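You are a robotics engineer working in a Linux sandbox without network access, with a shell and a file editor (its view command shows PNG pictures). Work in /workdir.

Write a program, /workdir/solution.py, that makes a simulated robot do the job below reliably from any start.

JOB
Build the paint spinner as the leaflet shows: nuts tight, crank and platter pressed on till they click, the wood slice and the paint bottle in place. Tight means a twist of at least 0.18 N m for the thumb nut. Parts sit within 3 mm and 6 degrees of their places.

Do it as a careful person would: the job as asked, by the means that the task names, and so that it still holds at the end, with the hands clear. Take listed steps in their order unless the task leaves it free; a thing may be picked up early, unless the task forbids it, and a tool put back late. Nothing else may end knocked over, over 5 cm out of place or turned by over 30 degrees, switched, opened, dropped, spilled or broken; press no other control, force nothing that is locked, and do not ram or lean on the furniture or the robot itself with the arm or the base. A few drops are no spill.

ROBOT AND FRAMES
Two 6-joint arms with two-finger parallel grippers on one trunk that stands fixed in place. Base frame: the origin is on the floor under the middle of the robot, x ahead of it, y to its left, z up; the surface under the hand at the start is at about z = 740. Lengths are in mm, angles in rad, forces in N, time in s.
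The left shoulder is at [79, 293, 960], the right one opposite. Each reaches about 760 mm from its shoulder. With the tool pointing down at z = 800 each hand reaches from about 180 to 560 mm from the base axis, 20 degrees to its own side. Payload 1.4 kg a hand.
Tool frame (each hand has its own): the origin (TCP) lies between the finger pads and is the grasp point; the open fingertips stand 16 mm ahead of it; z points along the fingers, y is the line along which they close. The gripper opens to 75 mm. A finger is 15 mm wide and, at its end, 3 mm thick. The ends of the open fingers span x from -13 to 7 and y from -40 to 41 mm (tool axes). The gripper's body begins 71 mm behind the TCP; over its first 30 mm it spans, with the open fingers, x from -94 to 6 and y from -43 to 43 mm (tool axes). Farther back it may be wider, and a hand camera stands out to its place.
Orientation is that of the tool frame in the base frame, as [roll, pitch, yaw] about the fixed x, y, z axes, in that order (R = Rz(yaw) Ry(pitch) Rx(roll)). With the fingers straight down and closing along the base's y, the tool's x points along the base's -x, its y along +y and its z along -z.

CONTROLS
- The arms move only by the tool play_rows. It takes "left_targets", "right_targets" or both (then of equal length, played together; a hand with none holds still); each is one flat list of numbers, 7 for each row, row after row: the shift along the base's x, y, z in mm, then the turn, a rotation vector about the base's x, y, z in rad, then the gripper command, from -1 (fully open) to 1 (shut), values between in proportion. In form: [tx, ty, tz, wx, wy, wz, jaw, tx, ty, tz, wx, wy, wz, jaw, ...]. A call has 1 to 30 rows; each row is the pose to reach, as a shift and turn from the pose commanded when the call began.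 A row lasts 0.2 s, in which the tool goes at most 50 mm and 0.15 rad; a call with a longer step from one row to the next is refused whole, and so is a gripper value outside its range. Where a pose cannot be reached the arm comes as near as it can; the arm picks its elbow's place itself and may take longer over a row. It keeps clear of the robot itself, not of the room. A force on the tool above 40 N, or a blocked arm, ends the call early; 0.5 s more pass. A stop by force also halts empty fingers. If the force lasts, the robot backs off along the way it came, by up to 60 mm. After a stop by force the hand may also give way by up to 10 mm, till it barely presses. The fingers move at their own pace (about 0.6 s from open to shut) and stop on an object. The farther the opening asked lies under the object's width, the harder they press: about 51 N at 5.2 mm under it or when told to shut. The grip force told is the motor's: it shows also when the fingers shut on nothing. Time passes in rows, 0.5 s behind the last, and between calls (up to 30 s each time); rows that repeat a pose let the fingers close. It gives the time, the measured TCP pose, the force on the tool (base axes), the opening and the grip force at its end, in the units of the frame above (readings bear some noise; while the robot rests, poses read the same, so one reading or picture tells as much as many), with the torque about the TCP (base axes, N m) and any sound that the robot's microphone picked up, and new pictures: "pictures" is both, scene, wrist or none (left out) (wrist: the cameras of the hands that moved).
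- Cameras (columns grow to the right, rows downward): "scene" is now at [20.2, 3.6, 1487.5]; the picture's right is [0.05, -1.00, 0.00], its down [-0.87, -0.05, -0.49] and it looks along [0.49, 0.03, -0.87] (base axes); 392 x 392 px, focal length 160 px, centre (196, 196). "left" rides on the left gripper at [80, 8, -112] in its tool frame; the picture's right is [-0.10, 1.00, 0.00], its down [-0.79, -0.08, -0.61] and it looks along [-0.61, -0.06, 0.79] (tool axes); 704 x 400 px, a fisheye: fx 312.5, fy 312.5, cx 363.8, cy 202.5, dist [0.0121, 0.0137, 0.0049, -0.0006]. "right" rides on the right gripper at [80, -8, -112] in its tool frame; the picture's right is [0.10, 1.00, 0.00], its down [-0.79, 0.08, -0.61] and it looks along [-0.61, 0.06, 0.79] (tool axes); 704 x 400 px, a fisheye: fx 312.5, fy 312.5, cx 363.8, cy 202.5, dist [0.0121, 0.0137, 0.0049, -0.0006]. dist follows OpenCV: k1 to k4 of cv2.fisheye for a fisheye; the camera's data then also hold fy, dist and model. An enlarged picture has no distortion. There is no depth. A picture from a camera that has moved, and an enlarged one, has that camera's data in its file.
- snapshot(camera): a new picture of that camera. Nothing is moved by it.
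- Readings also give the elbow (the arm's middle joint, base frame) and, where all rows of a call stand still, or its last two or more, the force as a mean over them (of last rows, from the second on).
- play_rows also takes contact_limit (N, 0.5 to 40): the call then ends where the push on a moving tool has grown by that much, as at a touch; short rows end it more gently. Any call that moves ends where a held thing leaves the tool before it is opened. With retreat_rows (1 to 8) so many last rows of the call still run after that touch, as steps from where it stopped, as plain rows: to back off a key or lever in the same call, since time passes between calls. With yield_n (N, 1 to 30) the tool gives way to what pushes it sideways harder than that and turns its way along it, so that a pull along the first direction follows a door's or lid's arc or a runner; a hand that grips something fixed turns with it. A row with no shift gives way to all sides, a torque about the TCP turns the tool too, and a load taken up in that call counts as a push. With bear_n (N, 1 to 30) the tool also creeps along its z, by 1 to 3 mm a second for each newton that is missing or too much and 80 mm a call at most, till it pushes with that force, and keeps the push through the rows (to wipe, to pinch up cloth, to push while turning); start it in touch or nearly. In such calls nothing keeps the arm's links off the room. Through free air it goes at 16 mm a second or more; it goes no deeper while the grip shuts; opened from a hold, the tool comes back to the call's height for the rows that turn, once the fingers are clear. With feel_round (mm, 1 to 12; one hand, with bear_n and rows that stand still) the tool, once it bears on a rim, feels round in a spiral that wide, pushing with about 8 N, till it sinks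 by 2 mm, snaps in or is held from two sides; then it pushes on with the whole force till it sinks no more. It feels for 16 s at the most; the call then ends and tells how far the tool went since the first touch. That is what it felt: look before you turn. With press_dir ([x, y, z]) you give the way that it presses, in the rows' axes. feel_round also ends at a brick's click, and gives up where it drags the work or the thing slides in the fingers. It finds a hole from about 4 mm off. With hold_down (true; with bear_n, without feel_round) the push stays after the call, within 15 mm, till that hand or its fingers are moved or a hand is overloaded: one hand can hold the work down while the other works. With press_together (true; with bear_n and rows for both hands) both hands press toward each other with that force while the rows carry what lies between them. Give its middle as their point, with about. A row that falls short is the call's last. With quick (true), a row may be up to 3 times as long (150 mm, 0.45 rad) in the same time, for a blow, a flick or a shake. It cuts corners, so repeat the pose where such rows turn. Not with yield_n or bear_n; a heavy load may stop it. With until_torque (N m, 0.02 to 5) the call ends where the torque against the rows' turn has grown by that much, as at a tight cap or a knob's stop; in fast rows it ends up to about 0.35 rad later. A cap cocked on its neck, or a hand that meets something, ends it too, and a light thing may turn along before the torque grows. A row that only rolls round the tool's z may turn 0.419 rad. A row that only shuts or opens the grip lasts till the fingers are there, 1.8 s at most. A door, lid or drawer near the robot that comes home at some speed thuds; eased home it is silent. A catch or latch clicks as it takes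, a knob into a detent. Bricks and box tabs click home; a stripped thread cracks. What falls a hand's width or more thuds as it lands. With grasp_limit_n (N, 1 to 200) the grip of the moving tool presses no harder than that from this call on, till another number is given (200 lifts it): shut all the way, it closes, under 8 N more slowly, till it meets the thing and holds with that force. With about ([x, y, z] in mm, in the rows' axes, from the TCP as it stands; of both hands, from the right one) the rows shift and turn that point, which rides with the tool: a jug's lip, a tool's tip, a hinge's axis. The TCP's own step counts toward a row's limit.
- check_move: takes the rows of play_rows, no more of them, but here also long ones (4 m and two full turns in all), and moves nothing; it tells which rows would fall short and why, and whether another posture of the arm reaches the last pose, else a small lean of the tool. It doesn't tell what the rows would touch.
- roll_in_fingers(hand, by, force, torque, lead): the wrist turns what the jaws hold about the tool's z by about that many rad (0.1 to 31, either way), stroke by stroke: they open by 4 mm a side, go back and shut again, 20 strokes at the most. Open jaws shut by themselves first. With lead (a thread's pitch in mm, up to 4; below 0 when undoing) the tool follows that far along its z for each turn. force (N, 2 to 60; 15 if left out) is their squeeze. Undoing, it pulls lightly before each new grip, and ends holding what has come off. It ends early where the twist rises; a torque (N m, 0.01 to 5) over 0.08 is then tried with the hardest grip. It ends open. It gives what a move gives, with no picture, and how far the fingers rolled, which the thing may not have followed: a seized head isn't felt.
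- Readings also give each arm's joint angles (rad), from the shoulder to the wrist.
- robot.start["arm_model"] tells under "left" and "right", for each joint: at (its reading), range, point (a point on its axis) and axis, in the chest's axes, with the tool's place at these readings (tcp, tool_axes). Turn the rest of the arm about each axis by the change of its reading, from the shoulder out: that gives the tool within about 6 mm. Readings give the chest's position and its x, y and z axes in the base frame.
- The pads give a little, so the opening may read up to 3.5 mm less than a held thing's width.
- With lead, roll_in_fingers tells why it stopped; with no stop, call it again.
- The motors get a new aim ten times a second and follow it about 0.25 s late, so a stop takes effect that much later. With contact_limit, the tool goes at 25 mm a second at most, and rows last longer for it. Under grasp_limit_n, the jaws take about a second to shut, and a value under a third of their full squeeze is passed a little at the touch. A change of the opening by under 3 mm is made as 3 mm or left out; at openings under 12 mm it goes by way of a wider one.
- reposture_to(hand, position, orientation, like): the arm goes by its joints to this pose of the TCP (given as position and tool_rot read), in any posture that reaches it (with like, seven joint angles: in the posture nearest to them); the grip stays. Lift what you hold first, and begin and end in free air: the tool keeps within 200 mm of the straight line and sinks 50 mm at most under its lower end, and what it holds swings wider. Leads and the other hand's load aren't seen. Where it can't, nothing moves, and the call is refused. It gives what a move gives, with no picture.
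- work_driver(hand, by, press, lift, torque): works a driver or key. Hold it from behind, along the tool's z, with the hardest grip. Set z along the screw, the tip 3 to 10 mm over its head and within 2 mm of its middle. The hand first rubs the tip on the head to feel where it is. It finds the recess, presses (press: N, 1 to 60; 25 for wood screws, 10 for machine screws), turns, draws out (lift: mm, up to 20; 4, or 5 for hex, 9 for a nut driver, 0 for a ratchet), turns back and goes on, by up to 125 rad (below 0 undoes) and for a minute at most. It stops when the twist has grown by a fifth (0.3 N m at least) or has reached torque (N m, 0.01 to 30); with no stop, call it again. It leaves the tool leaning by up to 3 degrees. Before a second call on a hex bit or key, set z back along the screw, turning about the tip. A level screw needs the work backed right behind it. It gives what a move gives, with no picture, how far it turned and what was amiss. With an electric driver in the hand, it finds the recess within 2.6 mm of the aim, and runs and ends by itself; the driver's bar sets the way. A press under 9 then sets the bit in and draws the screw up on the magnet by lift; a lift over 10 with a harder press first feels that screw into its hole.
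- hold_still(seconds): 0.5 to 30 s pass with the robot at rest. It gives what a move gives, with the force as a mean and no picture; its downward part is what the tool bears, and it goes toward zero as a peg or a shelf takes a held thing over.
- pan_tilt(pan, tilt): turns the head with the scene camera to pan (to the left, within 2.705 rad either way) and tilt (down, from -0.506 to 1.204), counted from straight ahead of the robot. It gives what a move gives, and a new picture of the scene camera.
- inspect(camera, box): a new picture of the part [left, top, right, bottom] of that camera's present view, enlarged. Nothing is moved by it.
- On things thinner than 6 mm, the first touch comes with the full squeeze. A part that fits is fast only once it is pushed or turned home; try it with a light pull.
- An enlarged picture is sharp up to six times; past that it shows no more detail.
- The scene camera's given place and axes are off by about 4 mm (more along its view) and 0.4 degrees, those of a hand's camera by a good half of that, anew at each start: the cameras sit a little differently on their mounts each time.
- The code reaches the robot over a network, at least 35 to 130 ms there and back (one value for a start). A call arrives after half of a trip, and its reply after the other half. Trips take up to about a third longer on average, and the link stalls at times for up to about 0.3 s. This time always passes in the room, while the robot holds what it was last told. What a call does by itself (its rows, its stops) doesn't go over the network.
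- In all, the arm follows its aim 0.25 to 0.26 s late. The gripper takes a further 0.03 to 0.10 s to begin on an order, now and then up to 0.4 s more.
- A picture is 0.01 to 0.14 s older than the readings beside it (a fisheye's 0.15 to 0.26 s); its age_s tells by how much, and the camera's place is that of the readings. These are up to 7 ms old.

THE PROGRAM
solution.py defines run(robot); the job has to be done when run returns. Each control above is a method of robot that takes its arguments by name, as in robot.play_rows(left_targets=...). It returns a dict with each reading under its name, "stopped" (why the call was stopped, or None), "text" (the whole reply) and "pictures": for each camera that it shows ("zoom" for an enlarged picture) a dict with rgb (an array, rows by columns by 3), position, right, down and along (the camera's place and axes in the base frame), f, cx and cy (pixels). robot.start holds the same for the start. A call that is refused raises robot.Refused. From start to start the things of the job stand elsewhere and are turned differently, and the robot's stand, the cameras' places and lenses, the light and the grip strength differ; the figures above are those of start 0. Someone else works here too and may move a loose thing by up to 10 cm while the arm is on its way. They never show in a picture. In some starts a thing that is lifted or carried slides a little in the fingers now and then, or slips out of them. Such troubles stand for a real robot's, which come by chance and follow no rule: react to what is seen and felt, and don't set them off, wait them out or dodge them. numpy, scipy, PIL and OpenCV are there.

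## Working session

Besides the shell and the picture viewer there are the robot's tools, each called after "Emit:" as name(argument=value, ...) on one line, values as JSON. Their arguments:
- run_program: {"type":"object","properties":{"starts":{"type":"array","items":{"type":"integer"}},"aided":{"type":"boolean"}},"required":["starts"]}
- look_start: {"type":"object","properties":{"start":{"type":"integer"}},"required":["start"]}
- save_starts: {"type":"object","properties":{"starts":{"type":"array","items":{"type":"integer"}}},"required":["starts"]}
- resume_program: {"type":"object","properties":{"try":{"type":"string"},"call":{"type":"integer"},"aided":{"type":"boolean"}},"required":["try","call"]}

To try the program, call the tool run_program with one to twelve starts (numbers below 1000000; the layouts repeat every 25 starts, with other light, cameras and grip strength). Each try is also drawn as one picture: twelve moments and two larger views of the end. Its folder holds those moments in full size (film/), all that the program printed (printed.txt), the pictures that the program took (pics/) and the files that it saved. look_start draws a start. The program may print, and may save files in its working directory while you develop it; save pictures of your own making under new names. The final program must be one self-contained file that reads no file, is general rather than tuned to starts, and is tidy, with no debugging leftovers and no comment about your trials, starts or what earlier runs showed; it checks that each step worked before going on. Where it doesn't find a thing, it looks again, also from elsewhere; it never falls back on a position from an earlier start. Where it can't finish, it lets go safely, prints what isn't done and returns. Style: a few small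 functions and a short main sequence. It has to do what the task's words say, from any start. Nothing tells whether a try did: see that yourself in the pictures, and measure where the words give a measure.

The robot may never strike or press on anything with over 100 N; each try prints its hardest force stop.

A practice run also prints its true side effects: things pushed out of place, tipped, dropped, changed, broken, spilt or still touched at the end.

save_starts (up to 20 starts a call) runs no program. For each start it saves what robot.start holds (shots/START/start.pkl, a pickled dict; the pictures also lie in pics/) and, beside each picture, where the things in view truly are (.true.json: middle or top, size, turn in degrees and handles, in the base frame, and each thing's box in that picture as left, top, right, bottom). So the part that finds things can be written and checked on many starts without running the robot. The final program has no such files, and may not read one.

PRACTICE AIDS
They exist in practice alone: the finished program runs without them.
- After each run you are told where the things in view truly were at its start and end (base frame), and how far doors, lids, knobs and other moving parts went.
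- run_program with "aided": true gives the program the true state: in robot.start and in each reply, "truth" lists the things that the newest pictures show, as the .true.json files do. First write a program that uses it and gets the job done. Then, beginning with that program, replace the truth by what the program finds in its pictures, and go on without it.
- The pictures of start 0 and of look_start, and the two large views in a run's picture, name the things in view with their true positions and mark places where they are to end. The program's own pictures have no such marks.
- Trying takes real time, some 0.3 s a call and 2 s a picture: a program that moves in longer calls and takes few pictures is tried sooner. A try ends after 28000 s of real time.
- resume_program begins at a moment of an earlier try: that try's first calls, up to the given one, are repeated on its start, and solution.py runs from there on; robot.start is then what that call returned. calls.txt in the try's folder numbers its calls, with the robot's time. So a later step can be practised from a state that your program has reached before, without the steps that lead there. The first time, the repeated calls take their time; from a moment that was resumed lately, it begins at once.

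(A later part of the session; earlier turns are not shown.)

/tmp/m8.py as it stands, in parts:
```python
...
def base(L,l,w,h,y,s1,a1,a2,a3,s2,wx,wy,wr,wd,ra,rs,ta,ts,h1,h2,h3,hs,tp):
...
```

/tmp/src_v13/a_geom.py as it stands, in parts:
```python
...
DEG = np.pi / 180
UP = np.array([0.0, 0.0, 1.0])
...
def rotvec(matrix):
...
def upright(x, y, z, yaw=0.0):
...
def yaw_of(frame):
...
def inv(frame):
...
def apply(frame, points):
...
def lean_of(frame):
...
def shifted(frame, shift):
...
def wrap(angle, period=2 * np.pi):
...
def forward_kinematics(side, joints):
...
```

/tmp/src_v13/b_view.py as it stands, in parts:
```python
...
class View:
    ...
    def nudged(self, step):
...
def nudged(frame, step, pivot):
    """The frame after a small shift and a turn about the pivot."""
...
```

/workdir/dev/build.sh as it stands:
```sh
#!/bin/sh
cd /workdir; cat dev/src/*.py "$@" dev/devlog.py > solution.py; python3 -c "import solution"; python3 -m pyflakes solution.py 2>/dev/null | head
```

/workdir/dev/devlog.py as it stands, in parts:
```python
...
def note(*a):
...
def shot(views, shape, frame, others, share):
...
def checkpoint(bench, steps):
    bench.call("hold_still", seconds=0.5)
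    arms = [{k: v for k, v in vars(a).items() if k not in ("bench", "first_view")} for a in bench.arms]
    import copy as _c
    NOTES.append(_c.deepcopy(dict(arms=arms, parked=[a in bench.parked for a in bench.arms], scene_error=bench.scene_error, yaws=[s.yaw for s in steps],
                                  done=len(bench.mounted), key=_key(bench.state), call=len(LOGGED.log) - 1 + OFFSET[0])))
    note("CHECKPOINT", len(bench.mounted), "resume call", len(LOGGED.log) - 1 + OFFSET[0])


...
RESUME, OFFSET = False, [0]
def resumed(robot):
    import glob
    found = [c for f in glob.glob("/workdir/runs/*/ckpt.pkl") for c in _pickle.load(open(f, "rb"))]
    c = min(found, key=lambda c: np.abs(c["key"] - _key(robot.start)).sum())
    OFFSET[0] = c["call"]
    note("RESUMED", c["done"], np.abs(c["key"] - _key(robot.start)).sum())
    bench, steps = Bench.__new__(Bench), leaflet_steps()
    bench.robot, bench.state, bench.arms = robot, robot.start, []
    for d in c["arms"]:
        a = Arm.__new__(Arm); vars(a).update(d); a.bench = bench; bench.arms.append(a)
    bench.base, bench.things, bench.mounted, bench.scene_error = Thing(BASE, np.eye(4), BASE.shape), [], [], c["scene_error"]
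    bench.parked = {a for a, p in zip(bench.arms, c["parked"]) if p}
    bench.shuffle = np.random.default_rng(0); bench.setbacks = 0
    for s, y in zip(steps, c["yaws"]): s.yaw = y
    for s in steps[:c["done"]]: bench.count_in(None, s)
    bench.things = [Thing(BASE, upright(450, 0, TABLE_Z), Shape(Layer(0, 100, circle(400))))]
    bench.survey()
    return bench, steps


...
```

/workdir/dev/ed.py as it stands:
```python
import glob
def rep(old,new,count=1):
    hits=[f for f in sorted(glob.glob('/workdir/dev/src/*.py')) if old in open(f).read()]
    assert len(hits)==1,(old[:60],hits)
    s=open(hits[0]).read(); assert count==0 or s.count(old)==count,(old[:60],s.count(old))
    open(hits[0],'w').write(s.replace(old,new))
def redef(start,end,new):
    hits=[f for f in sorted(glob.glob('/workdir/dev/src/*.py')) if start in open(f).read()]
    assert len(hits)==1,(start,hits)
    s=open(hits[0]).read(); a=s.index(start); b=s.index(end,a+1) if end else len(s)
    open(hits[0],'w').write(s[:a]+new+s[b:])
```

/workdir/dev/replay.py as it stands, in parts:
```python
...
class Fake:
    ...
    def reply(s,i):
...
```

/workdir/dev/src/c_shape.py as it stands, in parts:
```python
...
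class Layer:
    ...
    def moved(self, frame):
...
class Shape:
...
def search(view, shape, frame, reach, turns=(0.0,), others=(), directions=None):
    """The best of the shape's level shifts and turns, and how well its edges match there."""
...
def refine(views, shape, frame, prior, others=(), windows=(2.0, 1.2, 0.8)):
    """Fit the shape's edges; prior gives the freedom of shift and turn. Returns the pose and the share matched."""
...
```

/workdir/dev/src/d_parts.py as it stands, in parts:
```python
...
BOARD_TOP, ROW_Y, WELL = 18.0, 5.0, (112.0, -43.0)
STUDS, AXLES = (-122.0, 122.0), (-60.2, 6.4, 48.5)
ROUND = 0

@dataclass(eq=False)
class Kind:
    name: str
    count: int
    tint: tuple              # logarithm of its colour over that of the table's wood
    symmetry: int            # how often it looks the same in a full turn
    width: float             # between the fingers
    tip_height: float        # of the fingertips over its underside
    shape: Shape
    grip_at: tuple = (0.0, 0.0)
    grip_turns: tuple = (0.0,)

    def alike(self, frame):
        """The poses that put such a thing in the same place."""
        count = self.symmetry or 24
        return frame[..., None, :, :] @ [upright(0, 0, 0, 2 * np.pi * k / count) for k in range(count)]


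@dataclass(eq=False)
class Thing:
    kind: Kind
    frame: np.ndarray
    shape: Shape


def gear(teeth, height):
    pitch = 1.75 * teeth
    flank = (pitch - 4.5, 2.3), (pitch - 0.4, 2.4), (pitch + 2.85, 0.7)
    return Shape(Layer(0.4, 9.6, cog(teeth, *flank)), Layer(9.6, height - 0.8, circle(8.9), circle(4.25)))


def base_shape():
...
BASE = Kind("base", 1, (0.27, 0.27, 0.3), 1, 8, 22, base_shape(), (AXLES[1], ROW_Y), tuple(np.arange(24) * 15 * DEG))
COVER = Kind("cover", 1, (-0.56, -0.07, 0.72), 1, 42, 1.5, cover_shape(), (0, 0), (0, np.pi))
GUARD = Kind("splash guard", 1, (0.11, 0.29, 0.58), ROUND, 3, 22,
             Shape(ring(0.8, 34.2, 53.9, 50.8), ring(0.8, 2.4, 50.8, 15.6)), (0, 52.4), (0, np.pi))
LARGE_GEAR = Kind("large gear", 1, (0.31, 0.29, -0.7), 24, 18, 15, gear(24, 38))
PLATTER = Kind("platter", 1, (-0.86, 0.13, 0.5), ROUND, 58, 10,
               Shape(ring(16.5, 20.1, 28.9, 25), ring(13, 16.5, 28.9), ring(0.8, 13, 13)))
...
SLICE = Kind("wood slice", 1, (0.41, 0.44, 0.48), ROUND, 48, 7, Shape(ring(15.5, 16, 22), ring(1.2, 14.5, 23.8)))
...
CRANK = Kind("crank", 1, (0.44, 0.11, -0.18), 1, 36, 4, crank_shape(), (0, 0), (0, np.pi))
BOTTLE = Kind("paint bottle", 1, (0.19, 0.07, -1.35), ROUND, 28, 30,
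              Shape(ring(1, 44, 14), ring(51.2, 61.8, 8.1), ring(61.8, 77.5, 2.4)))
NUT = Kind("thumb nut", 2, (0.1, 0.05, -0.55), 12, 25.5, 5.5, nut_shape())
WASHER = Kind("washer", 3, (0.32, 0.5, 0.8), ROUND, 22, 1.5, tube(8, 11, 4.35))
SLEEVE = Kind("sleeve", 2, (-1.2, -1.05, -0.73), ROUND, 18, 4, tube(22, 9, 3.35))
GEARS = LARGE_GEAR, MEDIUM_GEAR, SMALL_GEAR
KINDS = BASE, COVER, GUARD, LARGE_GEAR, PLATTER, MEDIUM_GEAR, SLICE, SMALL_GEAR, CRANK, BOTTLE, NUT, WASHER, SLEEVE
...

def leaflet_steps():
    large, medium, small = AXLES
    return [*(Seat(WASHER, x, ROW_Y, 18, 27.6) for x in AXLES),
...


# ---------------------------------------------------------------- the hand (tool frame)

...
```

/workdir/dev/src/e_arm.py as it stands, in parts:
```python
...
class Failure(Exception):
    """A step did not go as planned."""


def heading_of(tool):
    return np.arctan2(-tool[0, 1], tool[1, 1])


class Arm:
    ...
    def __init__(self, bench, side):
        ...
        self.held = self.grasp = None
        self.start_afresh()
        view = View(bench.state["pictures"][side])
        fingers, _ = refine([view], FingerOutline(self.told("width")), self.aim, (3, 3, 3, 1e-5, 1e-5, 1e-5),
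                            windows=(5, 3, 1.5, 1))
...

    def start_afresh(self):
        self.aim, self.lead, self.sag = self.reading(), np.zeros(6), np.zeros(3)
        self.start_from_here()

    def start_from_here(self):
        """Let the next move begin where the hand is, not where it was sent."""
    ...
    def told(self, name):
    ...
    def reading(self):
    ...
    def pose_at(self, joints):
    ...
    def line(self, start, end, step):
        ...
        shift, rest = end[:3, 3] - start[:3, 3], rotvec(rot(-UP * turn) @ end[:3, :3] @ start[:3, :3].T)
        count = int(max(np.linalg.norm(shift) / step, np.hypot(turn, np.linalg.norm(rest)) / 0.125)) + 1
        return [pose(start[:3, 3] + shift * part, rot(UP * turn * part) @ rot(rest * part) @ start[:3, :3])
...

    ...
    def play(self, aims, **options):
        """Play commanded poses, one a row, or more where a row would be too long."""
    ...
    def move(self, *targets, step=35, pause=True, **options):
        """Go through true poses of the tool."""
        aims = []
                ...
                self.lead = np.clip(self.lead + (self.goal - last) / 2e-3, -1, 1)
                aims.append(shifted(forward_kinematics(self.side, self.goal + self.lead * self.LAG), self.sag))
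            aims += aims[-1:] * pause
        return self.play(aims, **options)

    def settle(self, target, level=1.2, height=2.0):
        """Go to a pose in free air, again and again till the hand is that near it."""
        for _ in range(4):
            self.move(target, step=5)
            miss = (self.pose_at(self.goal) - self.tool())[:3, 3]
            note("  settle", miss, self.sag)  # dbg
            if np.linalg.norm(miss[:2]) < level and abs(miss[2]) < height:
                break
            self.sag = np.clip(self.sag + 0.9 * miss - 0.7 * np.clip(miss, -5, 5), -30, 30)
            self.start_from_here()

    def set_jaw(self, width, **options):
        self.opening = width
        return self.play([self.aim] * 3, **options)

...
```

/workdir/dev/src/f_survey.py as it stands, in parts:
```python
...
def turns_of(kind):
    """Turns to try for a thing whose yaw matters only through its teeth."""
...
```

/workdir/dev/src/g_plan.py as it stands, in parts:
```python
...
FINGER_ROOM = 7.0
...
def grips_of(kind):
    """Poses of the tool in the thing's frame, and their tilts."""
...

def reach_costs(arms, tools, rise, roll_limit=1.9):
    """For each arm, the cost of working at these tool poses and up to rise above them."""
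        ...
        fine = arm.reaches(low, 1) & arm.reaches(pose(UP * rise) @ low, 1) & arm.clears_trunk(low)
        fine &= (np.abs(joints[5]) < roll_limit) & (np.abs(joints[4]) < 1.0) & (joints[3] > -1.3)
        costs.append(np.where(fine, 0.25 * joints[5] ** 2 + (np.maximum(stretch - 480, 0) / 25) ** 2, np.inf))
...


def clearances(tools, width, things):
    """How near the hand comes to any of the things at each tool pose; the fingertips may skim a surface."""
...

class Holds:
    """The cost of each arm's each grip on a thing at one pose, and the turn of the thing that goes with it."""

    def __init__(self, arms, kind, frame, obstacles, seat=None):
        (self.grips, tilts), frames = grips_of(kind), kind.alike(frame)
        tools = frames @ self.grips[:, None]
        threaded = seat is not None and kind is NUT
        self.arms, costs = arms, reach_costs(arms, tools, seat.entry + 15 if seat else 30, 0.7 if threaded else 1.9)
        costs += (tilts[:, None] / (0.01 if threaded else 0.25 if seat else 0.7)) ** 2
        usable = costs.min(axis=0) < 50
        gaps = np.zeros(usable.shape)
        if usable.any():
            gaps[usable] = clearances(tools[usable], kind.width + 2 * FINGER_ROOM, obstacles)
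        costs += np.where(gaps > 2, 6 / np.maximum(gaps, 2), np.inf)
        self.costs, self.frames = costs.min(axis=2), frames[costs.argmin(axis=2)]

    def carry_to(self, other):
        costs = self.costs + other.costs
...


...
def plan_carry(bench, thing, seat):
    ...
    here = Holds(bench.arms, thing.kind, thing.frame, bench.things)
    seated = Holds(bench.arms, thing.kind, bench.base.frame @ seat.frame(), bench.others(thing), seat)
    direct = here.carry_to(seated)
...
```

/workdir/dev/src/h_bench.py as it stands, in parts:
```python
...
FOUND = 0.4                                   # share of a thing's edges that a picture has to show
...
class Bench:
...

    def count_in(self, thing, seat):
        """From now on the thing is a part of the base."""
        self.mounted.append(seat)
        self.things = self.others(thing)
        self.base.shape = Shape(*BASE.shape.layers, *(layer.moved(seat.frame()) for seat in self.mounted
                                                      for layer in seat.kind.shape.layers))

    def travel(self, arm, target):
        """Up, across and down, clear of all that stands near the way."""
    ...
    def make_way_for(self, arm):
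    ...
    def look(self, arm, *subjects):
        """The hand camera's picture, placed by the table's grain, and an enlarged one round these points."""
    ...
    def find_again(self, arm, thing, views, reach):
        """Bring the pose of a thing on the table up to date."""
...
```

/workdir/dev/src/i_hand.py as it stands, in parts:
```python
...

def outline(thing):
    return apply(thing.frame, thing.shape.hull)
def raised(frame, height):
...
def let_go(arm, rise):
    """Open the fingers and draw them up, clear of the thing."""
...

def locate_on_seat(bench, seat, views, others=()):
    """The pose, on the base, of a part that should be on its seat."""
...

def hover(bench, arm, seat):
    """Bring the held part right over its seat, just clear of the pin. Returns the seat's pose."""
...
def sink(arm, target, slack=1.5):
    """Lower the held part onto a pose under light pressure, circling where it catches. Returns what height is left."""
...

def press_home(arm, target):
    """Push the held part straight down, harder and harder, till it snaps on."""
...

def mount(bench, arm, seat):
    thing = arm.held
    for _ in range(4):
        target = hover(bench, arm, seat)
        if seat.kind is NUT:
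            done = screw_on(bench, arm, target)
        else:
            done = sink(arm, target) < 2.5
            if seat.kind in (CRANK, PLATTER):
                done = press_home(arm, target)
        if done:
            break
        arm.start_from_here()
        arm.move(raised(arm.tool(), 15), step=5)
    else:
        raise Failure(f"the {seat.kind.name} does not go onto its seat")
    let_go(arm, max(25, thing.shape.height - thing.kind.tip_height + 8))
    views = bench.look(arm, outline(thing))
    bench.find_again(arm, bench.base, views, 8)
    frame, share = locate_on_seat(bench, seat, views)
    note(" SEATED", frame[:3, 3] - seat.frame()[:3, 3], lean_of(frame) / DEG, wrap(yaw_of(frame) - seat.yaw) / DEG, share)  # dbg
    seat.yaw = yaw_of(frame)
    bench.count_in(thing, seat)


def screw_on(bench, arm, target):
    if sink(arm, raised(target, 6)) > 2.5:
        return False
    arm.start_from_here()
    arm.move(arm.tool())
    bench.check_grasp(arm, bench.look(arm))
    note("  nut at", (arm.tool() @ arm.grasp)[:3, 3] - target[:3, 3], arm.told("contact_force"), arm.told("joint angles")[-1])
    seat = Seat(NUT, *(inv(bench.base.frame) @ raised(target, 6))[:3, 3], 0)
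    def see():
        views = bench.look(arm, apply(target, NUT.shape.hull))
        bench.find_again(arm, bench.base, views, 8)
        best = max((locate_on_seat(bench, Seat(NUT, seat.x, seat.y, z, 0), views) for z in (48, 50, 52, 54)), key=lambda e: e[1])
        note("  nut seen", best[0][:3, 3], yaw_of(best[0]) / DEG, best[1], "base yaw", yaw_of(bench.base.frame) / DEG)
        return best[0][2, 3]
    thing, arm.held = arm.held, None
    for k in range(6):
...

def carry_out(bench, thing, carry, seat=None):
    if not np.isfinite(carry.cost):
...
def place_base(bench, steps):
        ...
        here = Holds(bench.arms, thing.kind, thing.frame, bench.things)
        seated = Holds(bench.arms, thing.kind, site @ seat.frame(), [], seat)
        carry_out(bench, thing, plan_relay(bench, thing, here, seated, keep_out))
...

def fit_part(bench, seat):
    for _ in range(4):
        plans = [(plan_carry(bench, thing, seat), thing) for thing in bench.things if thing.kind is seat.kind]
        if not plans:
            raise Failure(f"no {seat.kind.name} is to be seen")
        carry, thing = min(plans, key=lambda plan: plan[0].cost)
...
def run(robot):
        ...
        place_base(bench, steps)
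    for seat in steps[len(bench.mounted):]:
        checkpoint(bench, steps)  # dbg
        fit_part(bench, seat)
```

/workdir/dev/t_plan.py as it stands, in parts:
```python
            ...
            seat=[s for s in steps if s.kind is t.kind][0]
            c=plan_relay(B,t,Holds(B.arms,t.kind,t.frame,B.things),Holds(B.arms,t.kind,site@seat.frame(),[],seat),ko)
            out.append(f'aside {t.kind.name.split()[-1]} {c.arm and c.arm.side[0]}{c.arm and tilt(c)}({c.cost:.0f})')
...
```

View /tmp/o.png

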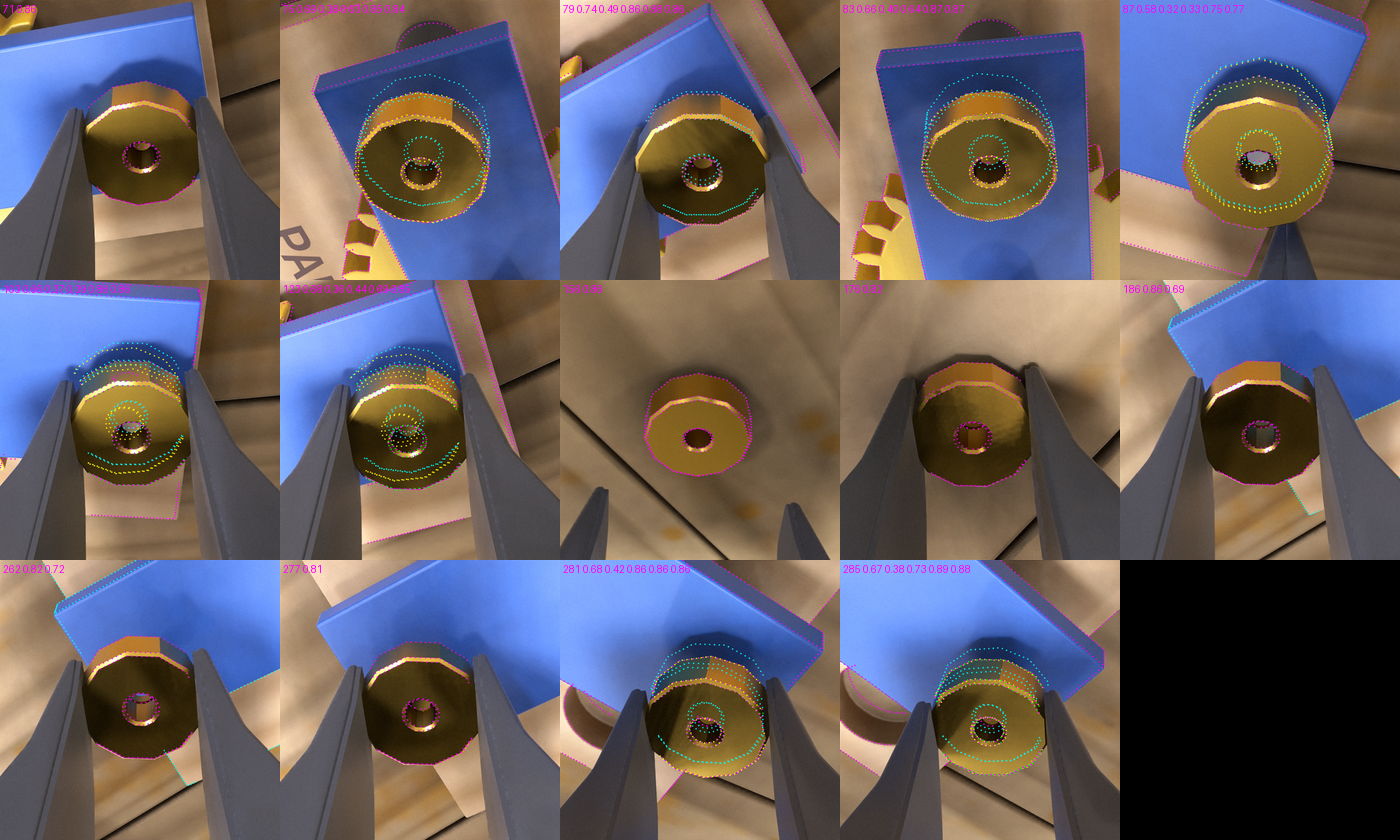

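```bash
cd /workdir; cat > /tmp/e.py <<'E'
exec(open('dev/ed.py').read())
# seats
redef('@dataclass(eq=False)\nclass Seat','# ---------------------------------------------------------------- the hand','''@dataclass(eq=False)
class Seat:
    """A part's place on the base. Entry is the height over it at which the part first meets its pin or rim,
    rise the height at which it rests until it is screwed or pressed home."""
    kind: Kind
    x: float
    y: float
    z: float
    entry: float
    rise: float = 0.0
    yaw: float = 0.0

    def frame(self):
        return upright(self.x, self.y, self.z + self.rise, self.yaw)


def leaflet_steps():
    large, medium, small = AXLES
    return [*(Seat(WASHER, x, ROW_Y, 18, 27.6) for x in AXLES),
            *(Seat(kind, x, ROW_Y, 26, 19.6) for kind, x in zip(GEARS, AXLES)),
            *(Seat(SLEEVE, x, ROW_Y, 18, 43) for x in STUDS),
            Seat(COVER, 0, ROW_Y, 40, 24),
            *(Seat(NUT, x, ROW_Y, 48, 7.5, rise=5.5) for x in STUDS),
            Seat(CRANK, large, ROW_Y, 55, 4, rise=5),
            Seat(GUARD, small, ROW_Y, 48, 4),
            Seat(PLATTER, small, ROW_Y, 55, 4, rise=5),
            Seat(SLICE, small, ROW_Y, 71.5, 4.5),
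            Seat(BOTTLE, *WELL, 3, 15)]


''')
rep('GEARS = LARGE_GEAR,','PUSH_POINT = Kind("point to push on", 0, (), ROUND, 0, 0, None, (3.0, 0.0))\nGEARS = LARGE_GEAR,')
# arm: sag with turn, slower turns in short rows, expected stops
rep('self.aim, self.lead, self.sag = self.reading(), np.zeros(6), np.zeros(3)','self.aim, self.lead, self.sag = self.reading(), np.zeros(6), np.zeros(6)')
rep('np.hypot(turn, np.linalg.norm(rest)) / 0.125))','np.hypot(turn, np.linalg.norm(rest)) / min(0.125, step / 80)))')
rep('''                aims.append(shifted(forward_kinematics(self.side, self.goal + self.lead * self.LAG), self.sag))''',
'''                aim = forward_kinematics(self.side, self.goal + self.lead * self.LAG)
                aims.append(nudged(aim, self.sag, aim[:3, 3]))''')
redef('    def settle(self','    def set_jaw','''    def settle(self, target, level=1.2, height=2.0):
        """Go to a pose in free air, again and again till the hand is that near it."""
        for _ in range(4):
            self.move(target, step=6)
            goal, tool = self.pose_at(self.goal), self.tool()
            miss, turn = (goal - tool)[:3, 3], rotvec(goal[:3, :3] @ tool[:3, :3].T)
            note("  settle", miss, turn / DEG, self.sag[:3], self.sag[3:] / DEG)  # dbg
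            if np.linalg.norm(miss[:2]) < level and abs(miss[2]) < height and np.linalg.norm(turn) < 1.2 * DEG:
                break
            self.sag = np.clip(self.sag + 0.9 * np.r_[miss, turn] - 0.7 * np.r_[miss.clip(-5, 5), turn.clip(-DEG, DEG)], -20, 20)
            self.start_from_here()

''')
rep('''                self.start_afresh()
                raise Failure(reply["stopped"])
        return reply''','''                self.start_afresh()
                raise Stopped(reply["stopped"])''')
rep('''    """A step did not go as planned."""
''','''    """A step did not go as planned."""


class Stopped(Failure):
    """A move ended early."""
''')
rep('        return self.play(aims, **options)','        self.play(aims, **options)')
rep('        return self.play([self.aim] * 3, **options)','        self.play([self.aim] * 3, **options)')
# holds
redef('class Holds:','    def carry_to','''class Holds:
    """The cost of each arm's each grip on a thing at one pose, and the turn of the thing that goes with it.
    The hand has to reach up to rise above it; a tilt of lean costs 1."""

    def __init__(self, arms, kind, frame, obstacles, rise=30, lean=0.7):
        self.arms, (self.grips, tilts), frames = arms, grips_of(kind), kind.alike(frame)
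        tools = frames @ self.grips[:, None]
        costs = reach_costs(arms, tools, rise) + (tilts[:, None] / lean) ** 2
        usable = costs.min(axis=0) < 50
        gaps = np.zeros(usable.shape)
        if usable.any():
            gaps[usable] = clearances(tools[usable], kind.width + 2 * FINGER_ROOM, obstacles)
        costs += np.where(gaps > 2, 6 / np.maximum(gaps, 2), np.inf)
        self.costs, self.frames = costs.min(axis=2), frames[costs.argmin(axis=2)]

''')
rep('def reach_costs(arms, tools, rise, roll_limit=1.9):','def reach_costs(arms, tools, rise):')
rep('< roll_limit)','< 1.9)')
rep('bench.base.frame @ seat.frame(), bench.others(thing), seat)','bench.base.frame @ seat.frame(), bench.others(thing), seat.entry + 15, 0.25)')
rep('site @ seat.frame(), [], seat)','site @ seat.frame(), [], seat.entry + 15, 0.25)')
# bench
redef('    def count_in(self','    def travel','''    def count_in(self, thing, seat):
        """From now on the thing is a part of the base."""
        self.mounted.append(seat)
        self.things = self.others(thing)
        self.base.shape = assembly(self.mounted)

''')
rep('def leaflet_steps():','''def assembly(seats):
    return Shape(*BASE.shape.layers, *(layer.moved(seat.frame()) for seat in seats for layer in seat.kind.shape.layers))


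def leaflet_steps():''')
redef('def locate_on_seat','def hover','''def locate_on_seat(bench, seat, views, others=(), heights=(0,)):
    """The pose, on the base, of a part that should be on its seat, and the share of its edges seen there."""
    shape, others, found = seat.kind.shape, [Thing(BASE, bench.base.frame, BASE.shape), *others], []
    for height in heights:
        _, frame = search(views[1], shape, raised(bench.base.frame @ seat.frame(), height), 0, turns_of(seat.kind), others)
        found.append(refine(views[1:], shape, frame, (0.2, 0.2, 3, 0.02, 0.02, 0.05), others))
    frame, share = max(found, key=lambda entry: entry[1])
    shot(views, shape, frame, others, share)  # dbg
    return inv(bench.base.frame) @ frame, share


def height_on_seat(bench, arm, seat):
    """Look at a part on its pin; returns how far it stands over its final place."""
    views = bench.look(arm, apply(bench.base.frame @ seat.frame(), seat.kind.shape.hull))
    bench.find_again(arm, bench.base, views, 10)
    frame, share = locate_on_seat(bench, seat, views, heights=np.arange(0, 8, 2.5) - seat.rise)
    note(" SEATED", frame[:3, 3] - (seat.x, seat.y, seat.z), lean_of(frame) / DEG, wrap(yaw_of(frame) - seat.yaw) / DEG, share)  # dbg
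    if share < FOUND:
        raise Failure(f"the {seat.kind.name} is not on its seat")
    seat.yaw = yaw_of(frame)
    return frame[2, 3] - seat.z


''')
redef('def press_home','def carry_out','''def mount(bench, arm, seat):
    thing = arm.held
    for _ in range(5):
        if sink(arm, hover(bench, arm, seat)) < 2.5:
            break
        arm.start_from_here()
        arm.move(raised(arm.tool(), 15), step=5)
    else:
        raise Failure(f"the {seat.kind.name} does not go onto its seat")
    let_go(arm, max(25, thing.shape.height - thing.kind.tip_height + 8))
    bench.count_in(thing, seat)
    height_on_seat(bench, arm, seat)


def work_place(bench, kind, frame, lean):
    """The arm that works best at a pose on the base, and its tool's pose from there."""
    holds = Holds(bench.arms, kind, bench.base.frame @ frame, bench.others(bench.base) + [Thing(
        None, bench.base.frame, assembly([seat for seat in bench.mounted if seat.kind is not kind]))], 25, lean)
    carry = holds.carry_to(holds)
    if not np.isfinite(carry.cost):
        raise Failure(f"no arm reaches the {kind.name}")
    bench.make_way_for(carry.arm)
    note("WORK", kind.name, carry.arm.side, np.arccos(-carry.grip[2, 2]) / DEG, carry.cost)  # dbg
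    return carry.arm, inv(bench.base.frame @ frame) @ carry.start @ carry.grip


def tighten(bench, seat):
    """Screw a nut down, stroke by stroke, till it is tight."""
    def at(turn, height=0.0):
        return bench.base.frame @ upright(seat.x, seat.y, seat.z + seat.rise + height, turn) @ grip

    arm, grip = work_place(bench, NUT, upright(seat.x, seat.y, seat.z + seat.rise), 0.01)
    arm.opening, tight = NUT.width + 2 * FINGER_ROOM, False
    bench.travel(arm, at(STROKE / 2, 20))
    for _ in range(24):
        seat.rise = height_on_seat(bench, arm, seat)
        bench.base.shape = assembly(bench.mounted)
        if tight and seat.rise < 1.5:
            break
        arm.settle(at(STROKE / 2), 1.5, 2)
        arm.set_jaw(0, grasp_limit_n=200)
        note("  stroke", arm.told("width"), (inv(at(STROKE / 2)) @ arm.tool())[:3, 3], arm.told("contact_force"), np.array(arm.told("moment")) * 10)  # dbg
        tight = False
        try:
            arm.move(at(-STROKE / 2, -3), step=3 if seat.rise < 1.5 else 10, pause=False, until_torque=0.3)
        except Stopped:
            tight = True
        note("  stroked", tight, arm.told("width"), rotvec((inv(at(0)) @ arm.tool())[:3, :3]) / DEG, (inv(at(0)) @ arm.tool())[:3, 3], arm.told("contact_force"), np.array(arm.told("moment")) * 10)  # dbg
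        if tight and seat.rise < 2:  # dbg
            start = arm.tool()  # dbg
            for k in range(0, 7):  # dbg
                if k: arm.move(start @ upright(0, 0, 0, 0.03 * k))  # dbg
                note("  turn", 0.03 * k / DEG, rotvec((inv(start) @ arm.tool())[:3, :3]) / DEG, np.array(arm.told("moment")) * 10, arm.told("contact_force"))  # dbg
                height_on_seat(bench, arm, seat)  # dbg
                if abs(arm.told("moment")[2]) > 0.7: break  # dbg
        arm.start_from_here()
        arm.set_jaw(NUT.width + 2 * FINGER_ROOM)
        arm.move(at(STROKE / 2, 3), step=10)
    else:
        raise Failure("the thumb nut does not come tight")
    arm.move(at(STROKE / 2, 25), step=10)


def press_home(bench, seat):
    """Push on the middle of a part with the shut fingers, harder and harder, till it snaps on."""
    def at(shift):
        return shifted(bench.base.frame @ top @ tip, shift)

    top = upright(seat.x, seat.y, seat.z + seat.rise + (19 if seat.kind is CRANK else 16.5))
    arm, tip = work_place(bench, PUSH_POINT, top, 0.25)
    arm.opening = 0
    bench.travel(arm, at(28 * UP))
    height_on_seat(bench, arm, seat)
    arm.settle(at(6 * UP), 1.5, 3)
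    push = -10 * UP
    while push[2] > -110 and "snap" not in bench.state["text"]:
        arm.move(at(push), step=3)
        force = np.array(arm.told("contact_force"))
        note("  press", push, (arm.tool() - at(0))[:3, 3], rotvec((inv(at(0)) @ arm.tool())[:3, :3]) / DEG, force, arm.told("moment"))  # dbg
        push += [*(0.9 * force[:2]), -np.clip(36 - force[2], 2, 9)]
    snapped = "snap" in bench.state["text"]
    arm.move(at(0), at(28 * UP), step=10)
    seat.rise = height_on_seat(bench, arm, seat)
    bench.base.shape = assembly(bench.mounted)
    if not snapped:
        raise Failure(f"the {seat.kind.name} has not clicked")


''')
rep('''        fit_part(bench, seat)
''','''        fit_part(bench, seat)
        if seat.rise:
            checkpoint(bench, steps)  # dbg
            (tighten if seat.kind is NUT else press_home)(bench, seat)
''')
rep('''def outline(thing):''','''STROKE = 2.5


def outline(thing):''')
rep('''    for seat in steps[len(bench.mounted):]:
''','''    if RESUME and bench.mounted and bench.mounted[-1].rise > 3: (tighten if bench.mounted[-1].kind is NUT else press_home)(bench, bench.mounted[-1])  # dbg
    for seat in steps[len(bench.mounted):]:
''')
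E
python3 /tmp/e.py; python3 - <<'E'
s=open('/workdir/dev/devlog.py').read()
s=s.replace("yaws=[s.yaw for s in steps],","yaws=[s.yaw for s in steps], rises=[s.rise for s in steps],")
s=s.replace('''    for s in steps[:c["done"]]: bench''','''    for s, y in zip(steps[:c["done"]], c.get("rises", [0] * 20)): s.rise = y
    for a in bench.arms: a.sag = np.r_[a.sag, 0, 0, 0][:6]
    for s in steps[:c["done"]]: bench''')
open('/workdir/dev/devlog.py','w').write(s)
E
dev/build.sh; sed -i 's/\[\],seat)/[],seat.entry+15,.25)/' dev/t_plan.py; SLIP=0 python3 dev/t_plan.py 20
```

```text
20 edge 233: aside cover r0(7) base [-20.  40.] -20 l0(1) was:l0 was:l0 was:l0 gea:l0 gea:l0 gea:l30 sle:l0 sle:l0 cov:l0 nut:r0>l0 nut:r20 cra:r0>l0 gua:r30 pla:? sli:r0>l0 bot:r30 [10s]
```

Emit:
resume_program(try="015_start20", call=386)

```text
start 20: the program ran to its end; ended at 2458 s after 842 calls; force stops 0; side effects: spin bottle is still touched; picture: runs/017_start20/film.png
truly, at the start (base frame, mm): spinner base middle [483.0, 150.0, 770.0], turned -80.0 degrees; thick washer middle [451.0, 435.0, 744.0], turned -100.0 degrees; large gear middle [576.0, 407.0, 759.0], turned 97.0 degrees; thick washer middle [312.0, 235.0, 744.0], turned -127.0 degrees; medium gear middle [357.0, 375.0, 750.0], turned -177.0 degrees; thick washer middle [375.0, 527.0, 744.0], turned -86.0 degrees; small gear middle [618.0, 125.0, 759.0], turned 69.0 degrees; spacer sleeve middle [361.0, 294.0, 751.0], turned -2.0 degrees; spacer sleeve middle [498.0, 373.0, 751.0], turned 96.0 degrees; gear cover middle [352.0, 63.0, 746.0], turned -90.0 degrees; splash guard middle [522.0, -103.0, 757.0], turned -65.0 degrees; bare wood slice middle [392.0, -353.0, 748.0], turned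 -73.0 degrees; paint dropper bottle middle [481.0, -277.0, 779.0], turned 76.0 degrees; thumb nut middle [430.0, -273.0, 746.0], turned -95.0 degrees; thumb nut middle [537.0, -311.0, 746.0], turned -168.0 degrees; crank middle [383.0, -188.0, 759.0], turned 75.0 degrees
truly, at the end (base frame, mm): spinner base middle [457.0, 170.0, 770.0], turned -100.0 degrees; thick washer middle [454.0, 122.0, 762.0], turned -125.0 degrees; large gear middle [473.0, 229.0, 785.0], turned -43.0 degrees; medium gear middle [461.0, 163.0, 776.0], turned 137.0 degrees; small gear middle [454.0, 122.0, 785.0], turned 37.0 degrees; spacer sleeve middle [441.0, 50.0, 769.0], turned 53.0 degrees; gear cover middle [462.0, 170.0, 786.0], turned -100.0 degrees; splash guard middle [454.0, 123.0, 805.0], turned -48.0 degrees; bare wood slice middle [455.0, 122.0, 818.0], turned -26.0 degrees; paint dropper bottle middle [399.0, 69.0, 801.0], turned 104.0 degrees; thumb nut middle [442.0, 49.0, 794.0], turned 66.0 degrees; thumb nut middle [483.0, 290.0, 794.0], turned -86.0 degrees; crank middle [471.0, 218.0, 814.0], turned -100.0 degrees; platter middle [454.0, 122.0, 805.0], turned -78.0 degrees; leaflet middle [778.0, 118.0, 873.0], turned -92.0 degrees
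Traceback (most recent call last):
  File "solution.py", line 1593, in run
    _run(LOGGED)
    ~~~~^^^^^^^^
  File "solution.py", line 1497, in run
    fit_part(bench, seat)
    ~~~~~~~~^^^^^^^^^^^^^
  File "solution.py", line 1482, in fit_part
    carry_out(bench, thing, carry, seat)
    ~~~~~~~~~^^^^^^^^^^^^^^^^^^^^^^^^^^^
  File "solution.py", line 1456, in carry_out
    mount(bench, arm, seat)
    ~~~~~^^^^^^^^^^^^^^^^^^
  File "solution.py", line 1367, in mount
    raise Failure(f"the {seat.kind.name} does not go onto its seat")
<run_path>.Failure: the paint bottle does not go onto its seat

real time 3798, cpu 738
```

```bash
cd /workdir; grep -v "settle\|fix \|see \|grasp\|stroke " runs/017_start20/notes.txt | grep -v "^  \+[A-Za-z~^]" > /tmp/n.txt; grep -c stroked /tmp/n.txt; sed -n '/WORK/,/CHECKPOINT 10/p' /tmp/n.txt | head -75 | cut -c1-150
```

```text
34
 105 WORK thumb nut left 0.00 0.81
 109  SEATED [-0.1 -0.3  5.7] 0.61 -0.85 0.84
 113   stroked False 23.00 [ 0.1  0.2 71.2] [-0.3  0.1  1.4] [-0.8, -1.3, -0.1] [ 1.1 -3.7  0.7]
 119  SEATED [-0.1 -0.3  5.3] 0.44 11.63 0.82
 122   stroked False 23.00 [ 0.3 -0.2 71.2] [-1.4 -2.  -2. ] [1.6, -1.7, 3.3] [ 0.1 -1.4  0.6]
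 128  SEATED [-0.2 -0.2  4.8] 0.43 -15.02 0.83
 131   stroked False 23.00 [ 0.1 -0.8 71.8] [-1.6 -1.9 -0.5] [3.7, -0.5, 1.2] [0.6 0.8 0.4]
 137  SEATED [-0.1 -0.3  4.5] 0.65 -15.80 0.83
 141   stroked False 23.00 [ 0.4 -0.2 71.4] [-0.8 -1.4 -0. ] [1.2, -1.3, 0.7] [ 0.5 -1.6  1. ]
 146  SEATED [-0.3 -0.3  3.9] 0.54 -16.94 0.81
 149   stroked False 23.00 [ 0.3 -0.3 71.7] [-1.2 -1.8 -1.6] [2.9, -1.5, 0.9] [-0.8 -0.6  0.5]
 155  SEATED [-0.1 -0.3  3.7] 0.55 -9.51 0.80
 158   stroked False 23.00 [ 0.2 -0.1 71.7] [-0.3 -0.5  1.6] [3.0, -0.9, 1.2] [ 0.6 -0.2  0.2]
 164  SEATED [-0.1 -0.2  3.3] 0.42 11.52 0.80
 167   stroked False 23.00 [ 0.3 -0.7 71.7] [-1.5 -1.   0.5] [6.0, -1.9, 0.6] [0.2 3.5 0.6]
 173  SEATED [-0. -0.  3.] 0.58 -16.44 0.84
 177   stroked False 23.00 [ 0.3 -0.2 71.4] [-0.4 -0.3  1.3] [0.1, -1.4, -0.2] [ 0.1 -0.1  0.4]
 182  SEATED [-0.2 -0.1  2.5] 0.33 -13.30 0.82
 186   stroked False 23.00 [ 0.4 -0.1 71.2] [-0.5 -1.4  0.9] [0.8, -1.3, -0.1] [ 0.5 -2.1  0.5]
 192  SEATED [-0.  -0.1  2.3] 0.47 -14.74 0.81
 195   stroked False 23.00 [ 0.3 -0.5 71.7] [-1.3 -2.4 -0.2] [0.0, -0.6, 0.6] [-0.9  1.4  0.7]
 201  SEATED [-0.1 -0.   1.8] 0.29 13.07 0.81
 204   stroked False 23.00 [ 0.5 -0.7 71.6] [-1.4 -0.7 -0.2] [5.2, -1.1, 0.3] [-0.5  2.9  0.5]
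 210  SEATED [ 0.1 -0.1  1.7] 0.53 -14.30 0.81
 214   stroked False 23.00 [ 0.4 -0.8 71.4] [-1.7 -2.3  0.1] [2.8, -0.7, 1.8] [ 0.1  0.8 -0.1]
 219  SEATED [-0.2  0.   1. ] 0.29 -15.29 0.79
 225   stroked False 23.00 [ 0.6 -0.8 71.3] [-2.1 -2.4 -1. ] [2.1, -0.7, 1.8] [-1.4  0.   0.7]
 231  SEATED [ 0. -0.  1.] 0.41 -12.31 0.80
 237   stroked False 23.00 [ 0.5 -0.6 71.3] [-1.2 -1.5  1.2] [0.7, 1.0, -2.5] [-1.5  1.   0.1]
 242  SEATED [-0.1  0.   0.4] 0.31 14.29 0.83
 250   stroked False 23.00 [ 0.7 -0.9 71.6] [-1.7 -3.2  0.2] [2.5, -2.0, 0.2] [-0.7 -1.4  0.3]
 255  SEATED [0.1 0.1 0.3] 0.54 -14.88 0.80
 261   stroked False 23.00 [ 0.4 -0.8 71. ] [-1.3 -2.1  0.2] [2.4, -1.8, 1.5] [-1.3  0.8  0.4]
 267  SEATED [-0.1  0.1 -0.2] 0.30 -14.77 0.81
 270   TEXT stopped in row 16 (left hand): the torque grew by the amount asked; the commanded pose is now the measured one
 270   stroked True 23.00 [  0.6   0.2 -43.2] [-1.  -1.2 -1.3] [1.1, -0.2, 1.8] [ 1.6 -0.4 -0.8]
 270   turn 0.00 [0. 0. 0.] [ 1.6 -0.4 -0.8] [1.1, -0.2, 1.8]
 273  SEATED [-0.   0.  -0.2] 0.67 9.31 0.89
 274   turn 1.72 [-0.1  0.1  0.2] [-1.2 -0.6  1.4] [2.0, 1.3, 1.5]
 277  SEATED [-0.   0.  -0.2] 0.61 -0.12 0.89
 278   turn 3.44 [-0.1  0.   0.7] [-0.6  1.5  2.2] [1.0, 1.1, 4.0]
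 281  SEATED [-0.  -0.  -0.1] 0.58 -0.72 0.89
 282   turn 5.16 [-0.2  0.   2.3] [0.1 0.8 2.5] [-1.5, -0.1, 0.4]
 285  SEATED [-0.  -0.  -0.1] 0.59 -1.36 0.89
 286   turn 6.88 [-0.1  0.1  3.9] [0.6 0.  3.3] [-2.4, 0.1, 0.4]
 289  SEATED [-0.   0.  -0.2] 0.65 -1.46 0.89
 290   turn 8.59 [-0.2  0.1  5.3] [-0.5  0.1  3.5] [-3.3, 1.0, 0.9]
 293  SEATED [-0.  -0.  -0.1] 0.65 -1.91 0.90
 294   turn 10.31 [-0.2 -0.   7. ] [0.5 0.5 3.1] [-2.7, 0.5, 0.0]
 297  SEATED [-0.   0.  -0.2] 0.65 -1.47 0.89
 302  SEATED [-0.   0.1 -0.4] 0.37 -0.61 0.84
 304 CHECKPOINT 10 resume call 690
 339 WORK thumb nut left 0.00 0.81
 343  SEATED [0.1 0.1 5.9] 0.66 0.38 0.87
 347   stroked False 23.00 [-0.3 -0.4 71.3] [-1.   1.1 -0.2] [3.3, -2.5, 2.1] [0.6 2.1 0.5]
 352  SEATED [0.1 0.1 5.9] 0.81 -18.85 0.85
 355   stroked False 23.00 [ 0.  -0.6 71.2] [-1.1 -1.2 -0.1] [3.2, -1.8, 2.3] [0.7 2.4 0.6]
 361  SEATED [0.1 0.2 5.4] 0.85 -14.29 0.83
 367   stroked False 23.00 [ 0.4 -1.3 71.5] [-2.  -2.2 -0.7] [0.4, -1.3, 1.1] [-0.1  1.4  0.4]
 372  SEATED [0.1 0.1 5.2] 0.92 -15.68 0.86
 376   stroked False 23.00 [ 0.4 -1.3 71.6] [-1.5 -2.4 -0.5] [-1.2, 1.4, -0.7] [0.8 2.7 0.1]
 381  SEATED [0.1 0.2 4.7] 0.76 15.18 0.84
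 385   stroked False 23.00 [ 0.5 -0.9 71.3] [-1.7 -2.5 -1.8] [3.6, -2.9, 2.2] [0.5 3.5 0.8]
 390  SEATED [0.1 0.1 4.4] 0.92 -14.67 0.86
 393   stroked False 23.00 [ 0.3 -0.6 71.5] [-1.5 -1.7  0.8] [1.0, -1.1, 0.7] [1.  3.2 0.4]
 398  SEATED [0.1 0.2 4. ] 0.79 14.41 0.85
 401   stroked False 23.00 [ 0.6 -0.9 71.2] [-1.8 -2.3 -0. ] [2.4, -2.3, 2.9] [-0.5  2.4  0.3]
 407  SEATED [0.1 0.1 3.7] 0.85 -14.86 0.85
 410   stroked False 23.00 [ 0.2 -0.6 71.4] [-1.2 -1.9  1.3] [3.7, -3.1, 0.9] [0.8 2.7 0. ]
 415  SEATED [0.  0.2 3.2] 0.74 -14.48 0.84
 419   stroked False 23.00 [ 0.5 -0.9 71.4] [-2.2 -1.5 -0.6] [3.6, -2.7, 0.9] [0.  3.9 0.4]
 424  SEATED [0.1 0.1 2.9] 0.92 -17.31 0.85
 428   stroked False 23.00 [ 0.5 -1.  71.6] [-2.3 -2.3 -1.1] [3.6, -3.1, 1.0] [1.3 3.1 0.1]
 434  SEATED [0.1 0.1 2.6] 0.89 -13.07 0.84
 437   stroked False 23.00 [ 0.5 -0.9 71.3] [-2.6 -2.2 -0.6] [3.7, -4.0, 0.0] [1.7 3.3 0.6]
```

```bash
cd /workdir; sed -n '/CARRY crank/,$p' /tmp/n.txt | cut -c1-150 | head -120; grep CHECKPOINT /tmp/n.txt
```

```text
 534 CARRY crank right 0.00 False [ 377.9 -202.7] [320. -90.] 7.60
 548  width 35.10 55.50 [-0.9, 0.4, 0.7]
 551  picked [-0.6  0.1 -1. ] [0.2 0.1 0.2]
 562 CARRY crank left 0.00 True [319.6 -91.1] [470.5 224.4] 1.86
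 577  width 35.10 54.80 [0.7, -0.6, 2.9]
 580  picked [-0.8 -0.2 -2.6] [ 0.1 -0.   0.1]
 585  hover [ 4.5  0.1 25.1] [ 0.6 -0.5  0.3]
 591  hover [0.6 1.  7.5] [0.2 0.3 0. ]
 592   sink 2.31 [ 0.3 -0.7] [0.3, 1.2, 4.5]
 593   sink 1.90 [ 0.6 -1. ] [0.0, 0.5, 6.7]
 595   circled -4.17 [ 0.6 -1.7] [2.8, 0.1, 2.1]
 600  SEATED [0.5 0.2 1.9] 0.56 0.07 0.65
 601 CHECKPOINT 12 resume call 987
 601 WORK point to push on left 0.00 2.05
 605  SEATED [-0.1  0.3  2.4] 0.50 -0.06 0.64
 607   press [ -0.  -0. -10.] [ 0.1 -1.7 -4.3] [ 0. -0.  0.] [ 2.2 -0.8  5.4] [0.0, 0.04, 0.0]
 608   press [  2.   -0.7 -19. ] [ 0.4 -1.9 -5.1] [ 0. -0.  0.] [-0.6  1.   7. ] [0.0, 0.06, -0.02]
 609   press [  1.4   0.2 -28. ] [ 0.5 -0.5 -5.4] [ 0.1 -0.3 -0.1] [ 1.6 -0.8 11.3] [0.04, 0.08, 0.0]
 610   press [  2.9  -0.5 -37. ] [ 0.6 -1.2 -6.1] [-0.  -0.3  0.1] [-1.4  0.1 14.2] [0.06, 0.09, 0.06]
 611   press [  1.6  -0.5 -46. ] [ 0.9 -1.3 -6.8] [ 0.1 -0.5  0.1] [ 0.1 -0.8 18.7] [-0.01, 0.16, 0.01]
 612   TEXT heard: snap
 612   press [  1.7  -1.2 -55. ] [ 0.5 -1.6 -8.3] [ 0.  -0.6  0.1] [-1.6  1.  20.8] [0.0, 0.14, 0.01]
 616  SEATED [-0.1  0.1  0.8] 0.48 -0.16 0.65
 617 CHECKPOINT 12 resume call 1003
 617 CARRY splash guard right 30.00 True [ 520.3 -107.9] [452.2 117.3] 6.54
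 631  width 2.70 54.80 [0.9, 0.3, 1.4]
 634  picked [ 1.  -0.8 -0.7] [-0.2  0.1 -0.4]
 638  hover [ 1.   4.8 14.2] [ 1.2 -1.  -0.2]
 645  hover [1.8 1.7 2.9] [ 0.4 -0.6  0.5]
 650  hover [-1.2  0.8  9.6] [0.3 0.4 0.2]
 651   sink 2.69 [ 0.4 -0.5] [0.0, 0.4, 0.1]
 652   sink -0.67 [0.9 1. ] [1.0, 1.5, 3.4]
 657  SEATED [-0.5  0.2 -0. ] 0.31 -0.10 0.65
 658 CHECKPOINT 13 resume call 1044
 658 CARRY platter left 20.00 True [ 293.5 -207. ] [452.1 118.1] 4.01
 673  width 56.60 54.40 [1.4, -1.6, 0.7]
 676  picked [-0.5 -0.3 -4.2] [-0.7  0.2 -1. ]
 680  hover [ 1.  -4.6 27.2] [-0.  -0.6  0.5]
 684  hover [-0.4 -0.6  7. ] [-0.3  0.1  0.6]
 685   sink 3.62 [-0.4 -0.4] [0.4, 0.9, 5.7]
 686   sink 3.11 [-0.4 -0.7] [-0.9, 1.3, 9.8]
 688   circled -3.19 [ 0.2 -1.2] [1.2, -0.5, 1.8]
 693  SEATED [ 0.1 -0.   1.7] 0.24 -0.38 0.63
 694 CHECKPOINT 14 resume call 1080
 694 WORK point to push on left 0.00 2.22
 698  SEATED [0.1 0.7 1.5] 1.13 -0.65 0.63
 701   press [ -0.  -0. -10.] [-0.5 -0.6 -4.5] [ 0.   0.2 -0.2] [ 0.4 -1.2  3.9] [0.07, 0.03, 0.01]
 702   press [  0.4  -1.1 -19. ] [-1.3 -2.  -5.3] [ 0.1 -0.1 -0.1] [1.1 0.1 7.6] [0.05, 0.02, -0.04]
 703   press [  1.4  -1.  -28. ] [-0.4 -1.  -6.1] [ 0.1 -0.2 -0.2] [ 1.2 -1.2 11.5] [0.04, 0.06, 0.01]
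 704   press [  2.4  -2.1 -37. ] [-0.4 -1.3 -6.6] [-0.  -0.2 -0.1] [-0.9  0.3 13. ] [0.03, 0.07, -0.02]
 705   press [  1.6  -1.8 -46. ] [-0.7 -1.5 -7.1] [-0.  -0.3 -0.1] [ 0.1  0.2 15.5] [0.05, 0.11, -0.01]
 706   TEXT heard: snap
 706   press [  1.7  -1.6 -55. ] [-1.  -1.6 -8.8] [ 0.1 -0.3 -0.1] [-0.1  0.6 19.9] [0.06, 0.13, 0.02]
 710  SEATED [ 0.3  0.4 -0.2] 0.31 -0.97 0.71
 711 CHECKPOINT 14 resume call 1097
 711 CARRY wood slice right 30.00 True [ 390.7 -358.2] [452.4 118.2] 6.57
 726  width 46.00 55.30 [-0.8, -1.2, -0.4]
 729  picked [-0.1 -0.3 -1. ] [-1.3 -0.2 -2.3]
 734  hover [ 1.6 -7.7 22.1] [-1.2  0.  -0.3]
 738  hover [-1.3 -0.7  4.9] [-0.3  0.5  0. ]
 739   sink 0.20 [ 0.8 -1.2] [2.6, 2.0, 1.4]
 744  SEATED [ 0.2  0.2 -0.9] 0.50 -2.31 0.71
 745 CHECKPOINT 15 resume call 1131
 745 CARRY paint bottle right 30.00 True [ 479.9 -282. ] [394.3  63.6] 7.06
 756  width 26.90 15.80 [-0.7, -0.9, 1.9]
 759  picked [-0.3  0.2  0.8] [1.2 0.3 1.4]
 763  hover [ 0.6 -3.  19.2] [-0.7 -0.2 -1.2]
 768  hover [ 0.1 -0.1  6. ] [ 0.   0.5 -1. ]
 769   sink 13.15 [-0.6  0.3] [0.5, 0.6, 1.1]
 770   sink 4.08 [-0.8  0.6] [0.6, 0.3, 2.4]
 771   sink 3.50 [0.2 0.3] [-1.8, -0.8, 4.8]
 773   circled 4.39 [0.  1.5] [0.1, -0.5, 2.4]
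 778  hover [-1.5 -1.8 20.9] [-0.4  0.6 -0. ]
 783  hover [ 0.1 -1.   6.7] [0.2 0.1 0.5]
 784   sink 14.72 [ 0.  -0.4] [-1.4, -0.3, 2.1]
 785   sink 14.03 [-0.   0.2] [-1.0, -0.1, 4.5]
 787   circled 5.10 [-0.7 -0.2] [2.1, 1.9, -0.7]
 788   sink 3.65 [-0.2  0.5] [-1.5, -1.3, 5.9]
 790   circled 4.58 [-0.2  1.7] [0.7, 2.3, 3.4]
 795  hover [-0.1  1.4 23.1] [ 0.1  0.1 -1.1]
 799  hover [-0.2 -0.2  6.9] [-0.1  0.3  0.5]
 800   sink 8.29 [-1.9  0.4] [-0.8, -2.6, 0.3]
 801   sink 3.68 [-1.1  0.1] [-1.6, -1.7, 4.7]
 802   sink 3.49 [-0.7 -0.1] [-2.6, -0.8, 5.5]
 804   circled 4.14 [-0.4  0.8] [-0.9, -0.3, 1.8]
 809  hover [ 1.1 -0.6 22.3] [-0.3  0.5 -0.6]
 813  hover [-0.9 -1.5  6.3] [-0.2  0.6  0.6]
 817  hover [-0.4 -2.8  4.1] [-0.3  0.1 -0.8]
 823  hover [0.  0.3 7.7] [ 0.1 -0.3  0.5]
 824   sink 15.91 [1.4 2.3] [0.7, -0.3, 2.5]
 825   sink 15.42 [2.2 2. ] [-1.7, -1.1, 6.5]
 827   circled 16.18 [3.5 4.6] [0.0, 0.3, 1.6]
 832  hover [-2.5 -1.1 22.9] [-0.1 -0.6 -0.1]
 836  hover [-1.1  0.6 10. ] [ 0.3 -0.6 -0. ]
 837   sink 13.13 [-1.3 -1.3] [-1.2, -2.3, 0.9]
 838   sink 4.63 [-0.4 -0.3] [-1.0, -0.6, 3.2]
 839   sink 4.34 [-0.3 -0.3] [-2.8, -1.4, 7.1]
 841   circled 5.66 [-1.2  1.3] [-0.9, 0.9, 4.8]
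 842 Traceback (most recent call last):
    _run(LOGGED)
<run_path>.Failure: the paint bottle does not go onto its seat

  14 CHECKPOINT 9 resume call 400
 105 CHECKPOINT 10 resume call 491
 304 CHECKPOINT 10 resume call 690
 337 CHECKPOINT 11 resume call 723
 534 CHECKPOINT 11 resume call 920
 601 CHECKPOINT 12 resume call 987
 617 CHECKPOINT 12 resume call 1003
 658 CHECKPOINT 13 resume call 1044
 694 CHECKPOINT 14 resume call 1080
 711 CHECKPOINT 14 resume call 1097
 745 CHECKPOINT 15 resume call 1131
```

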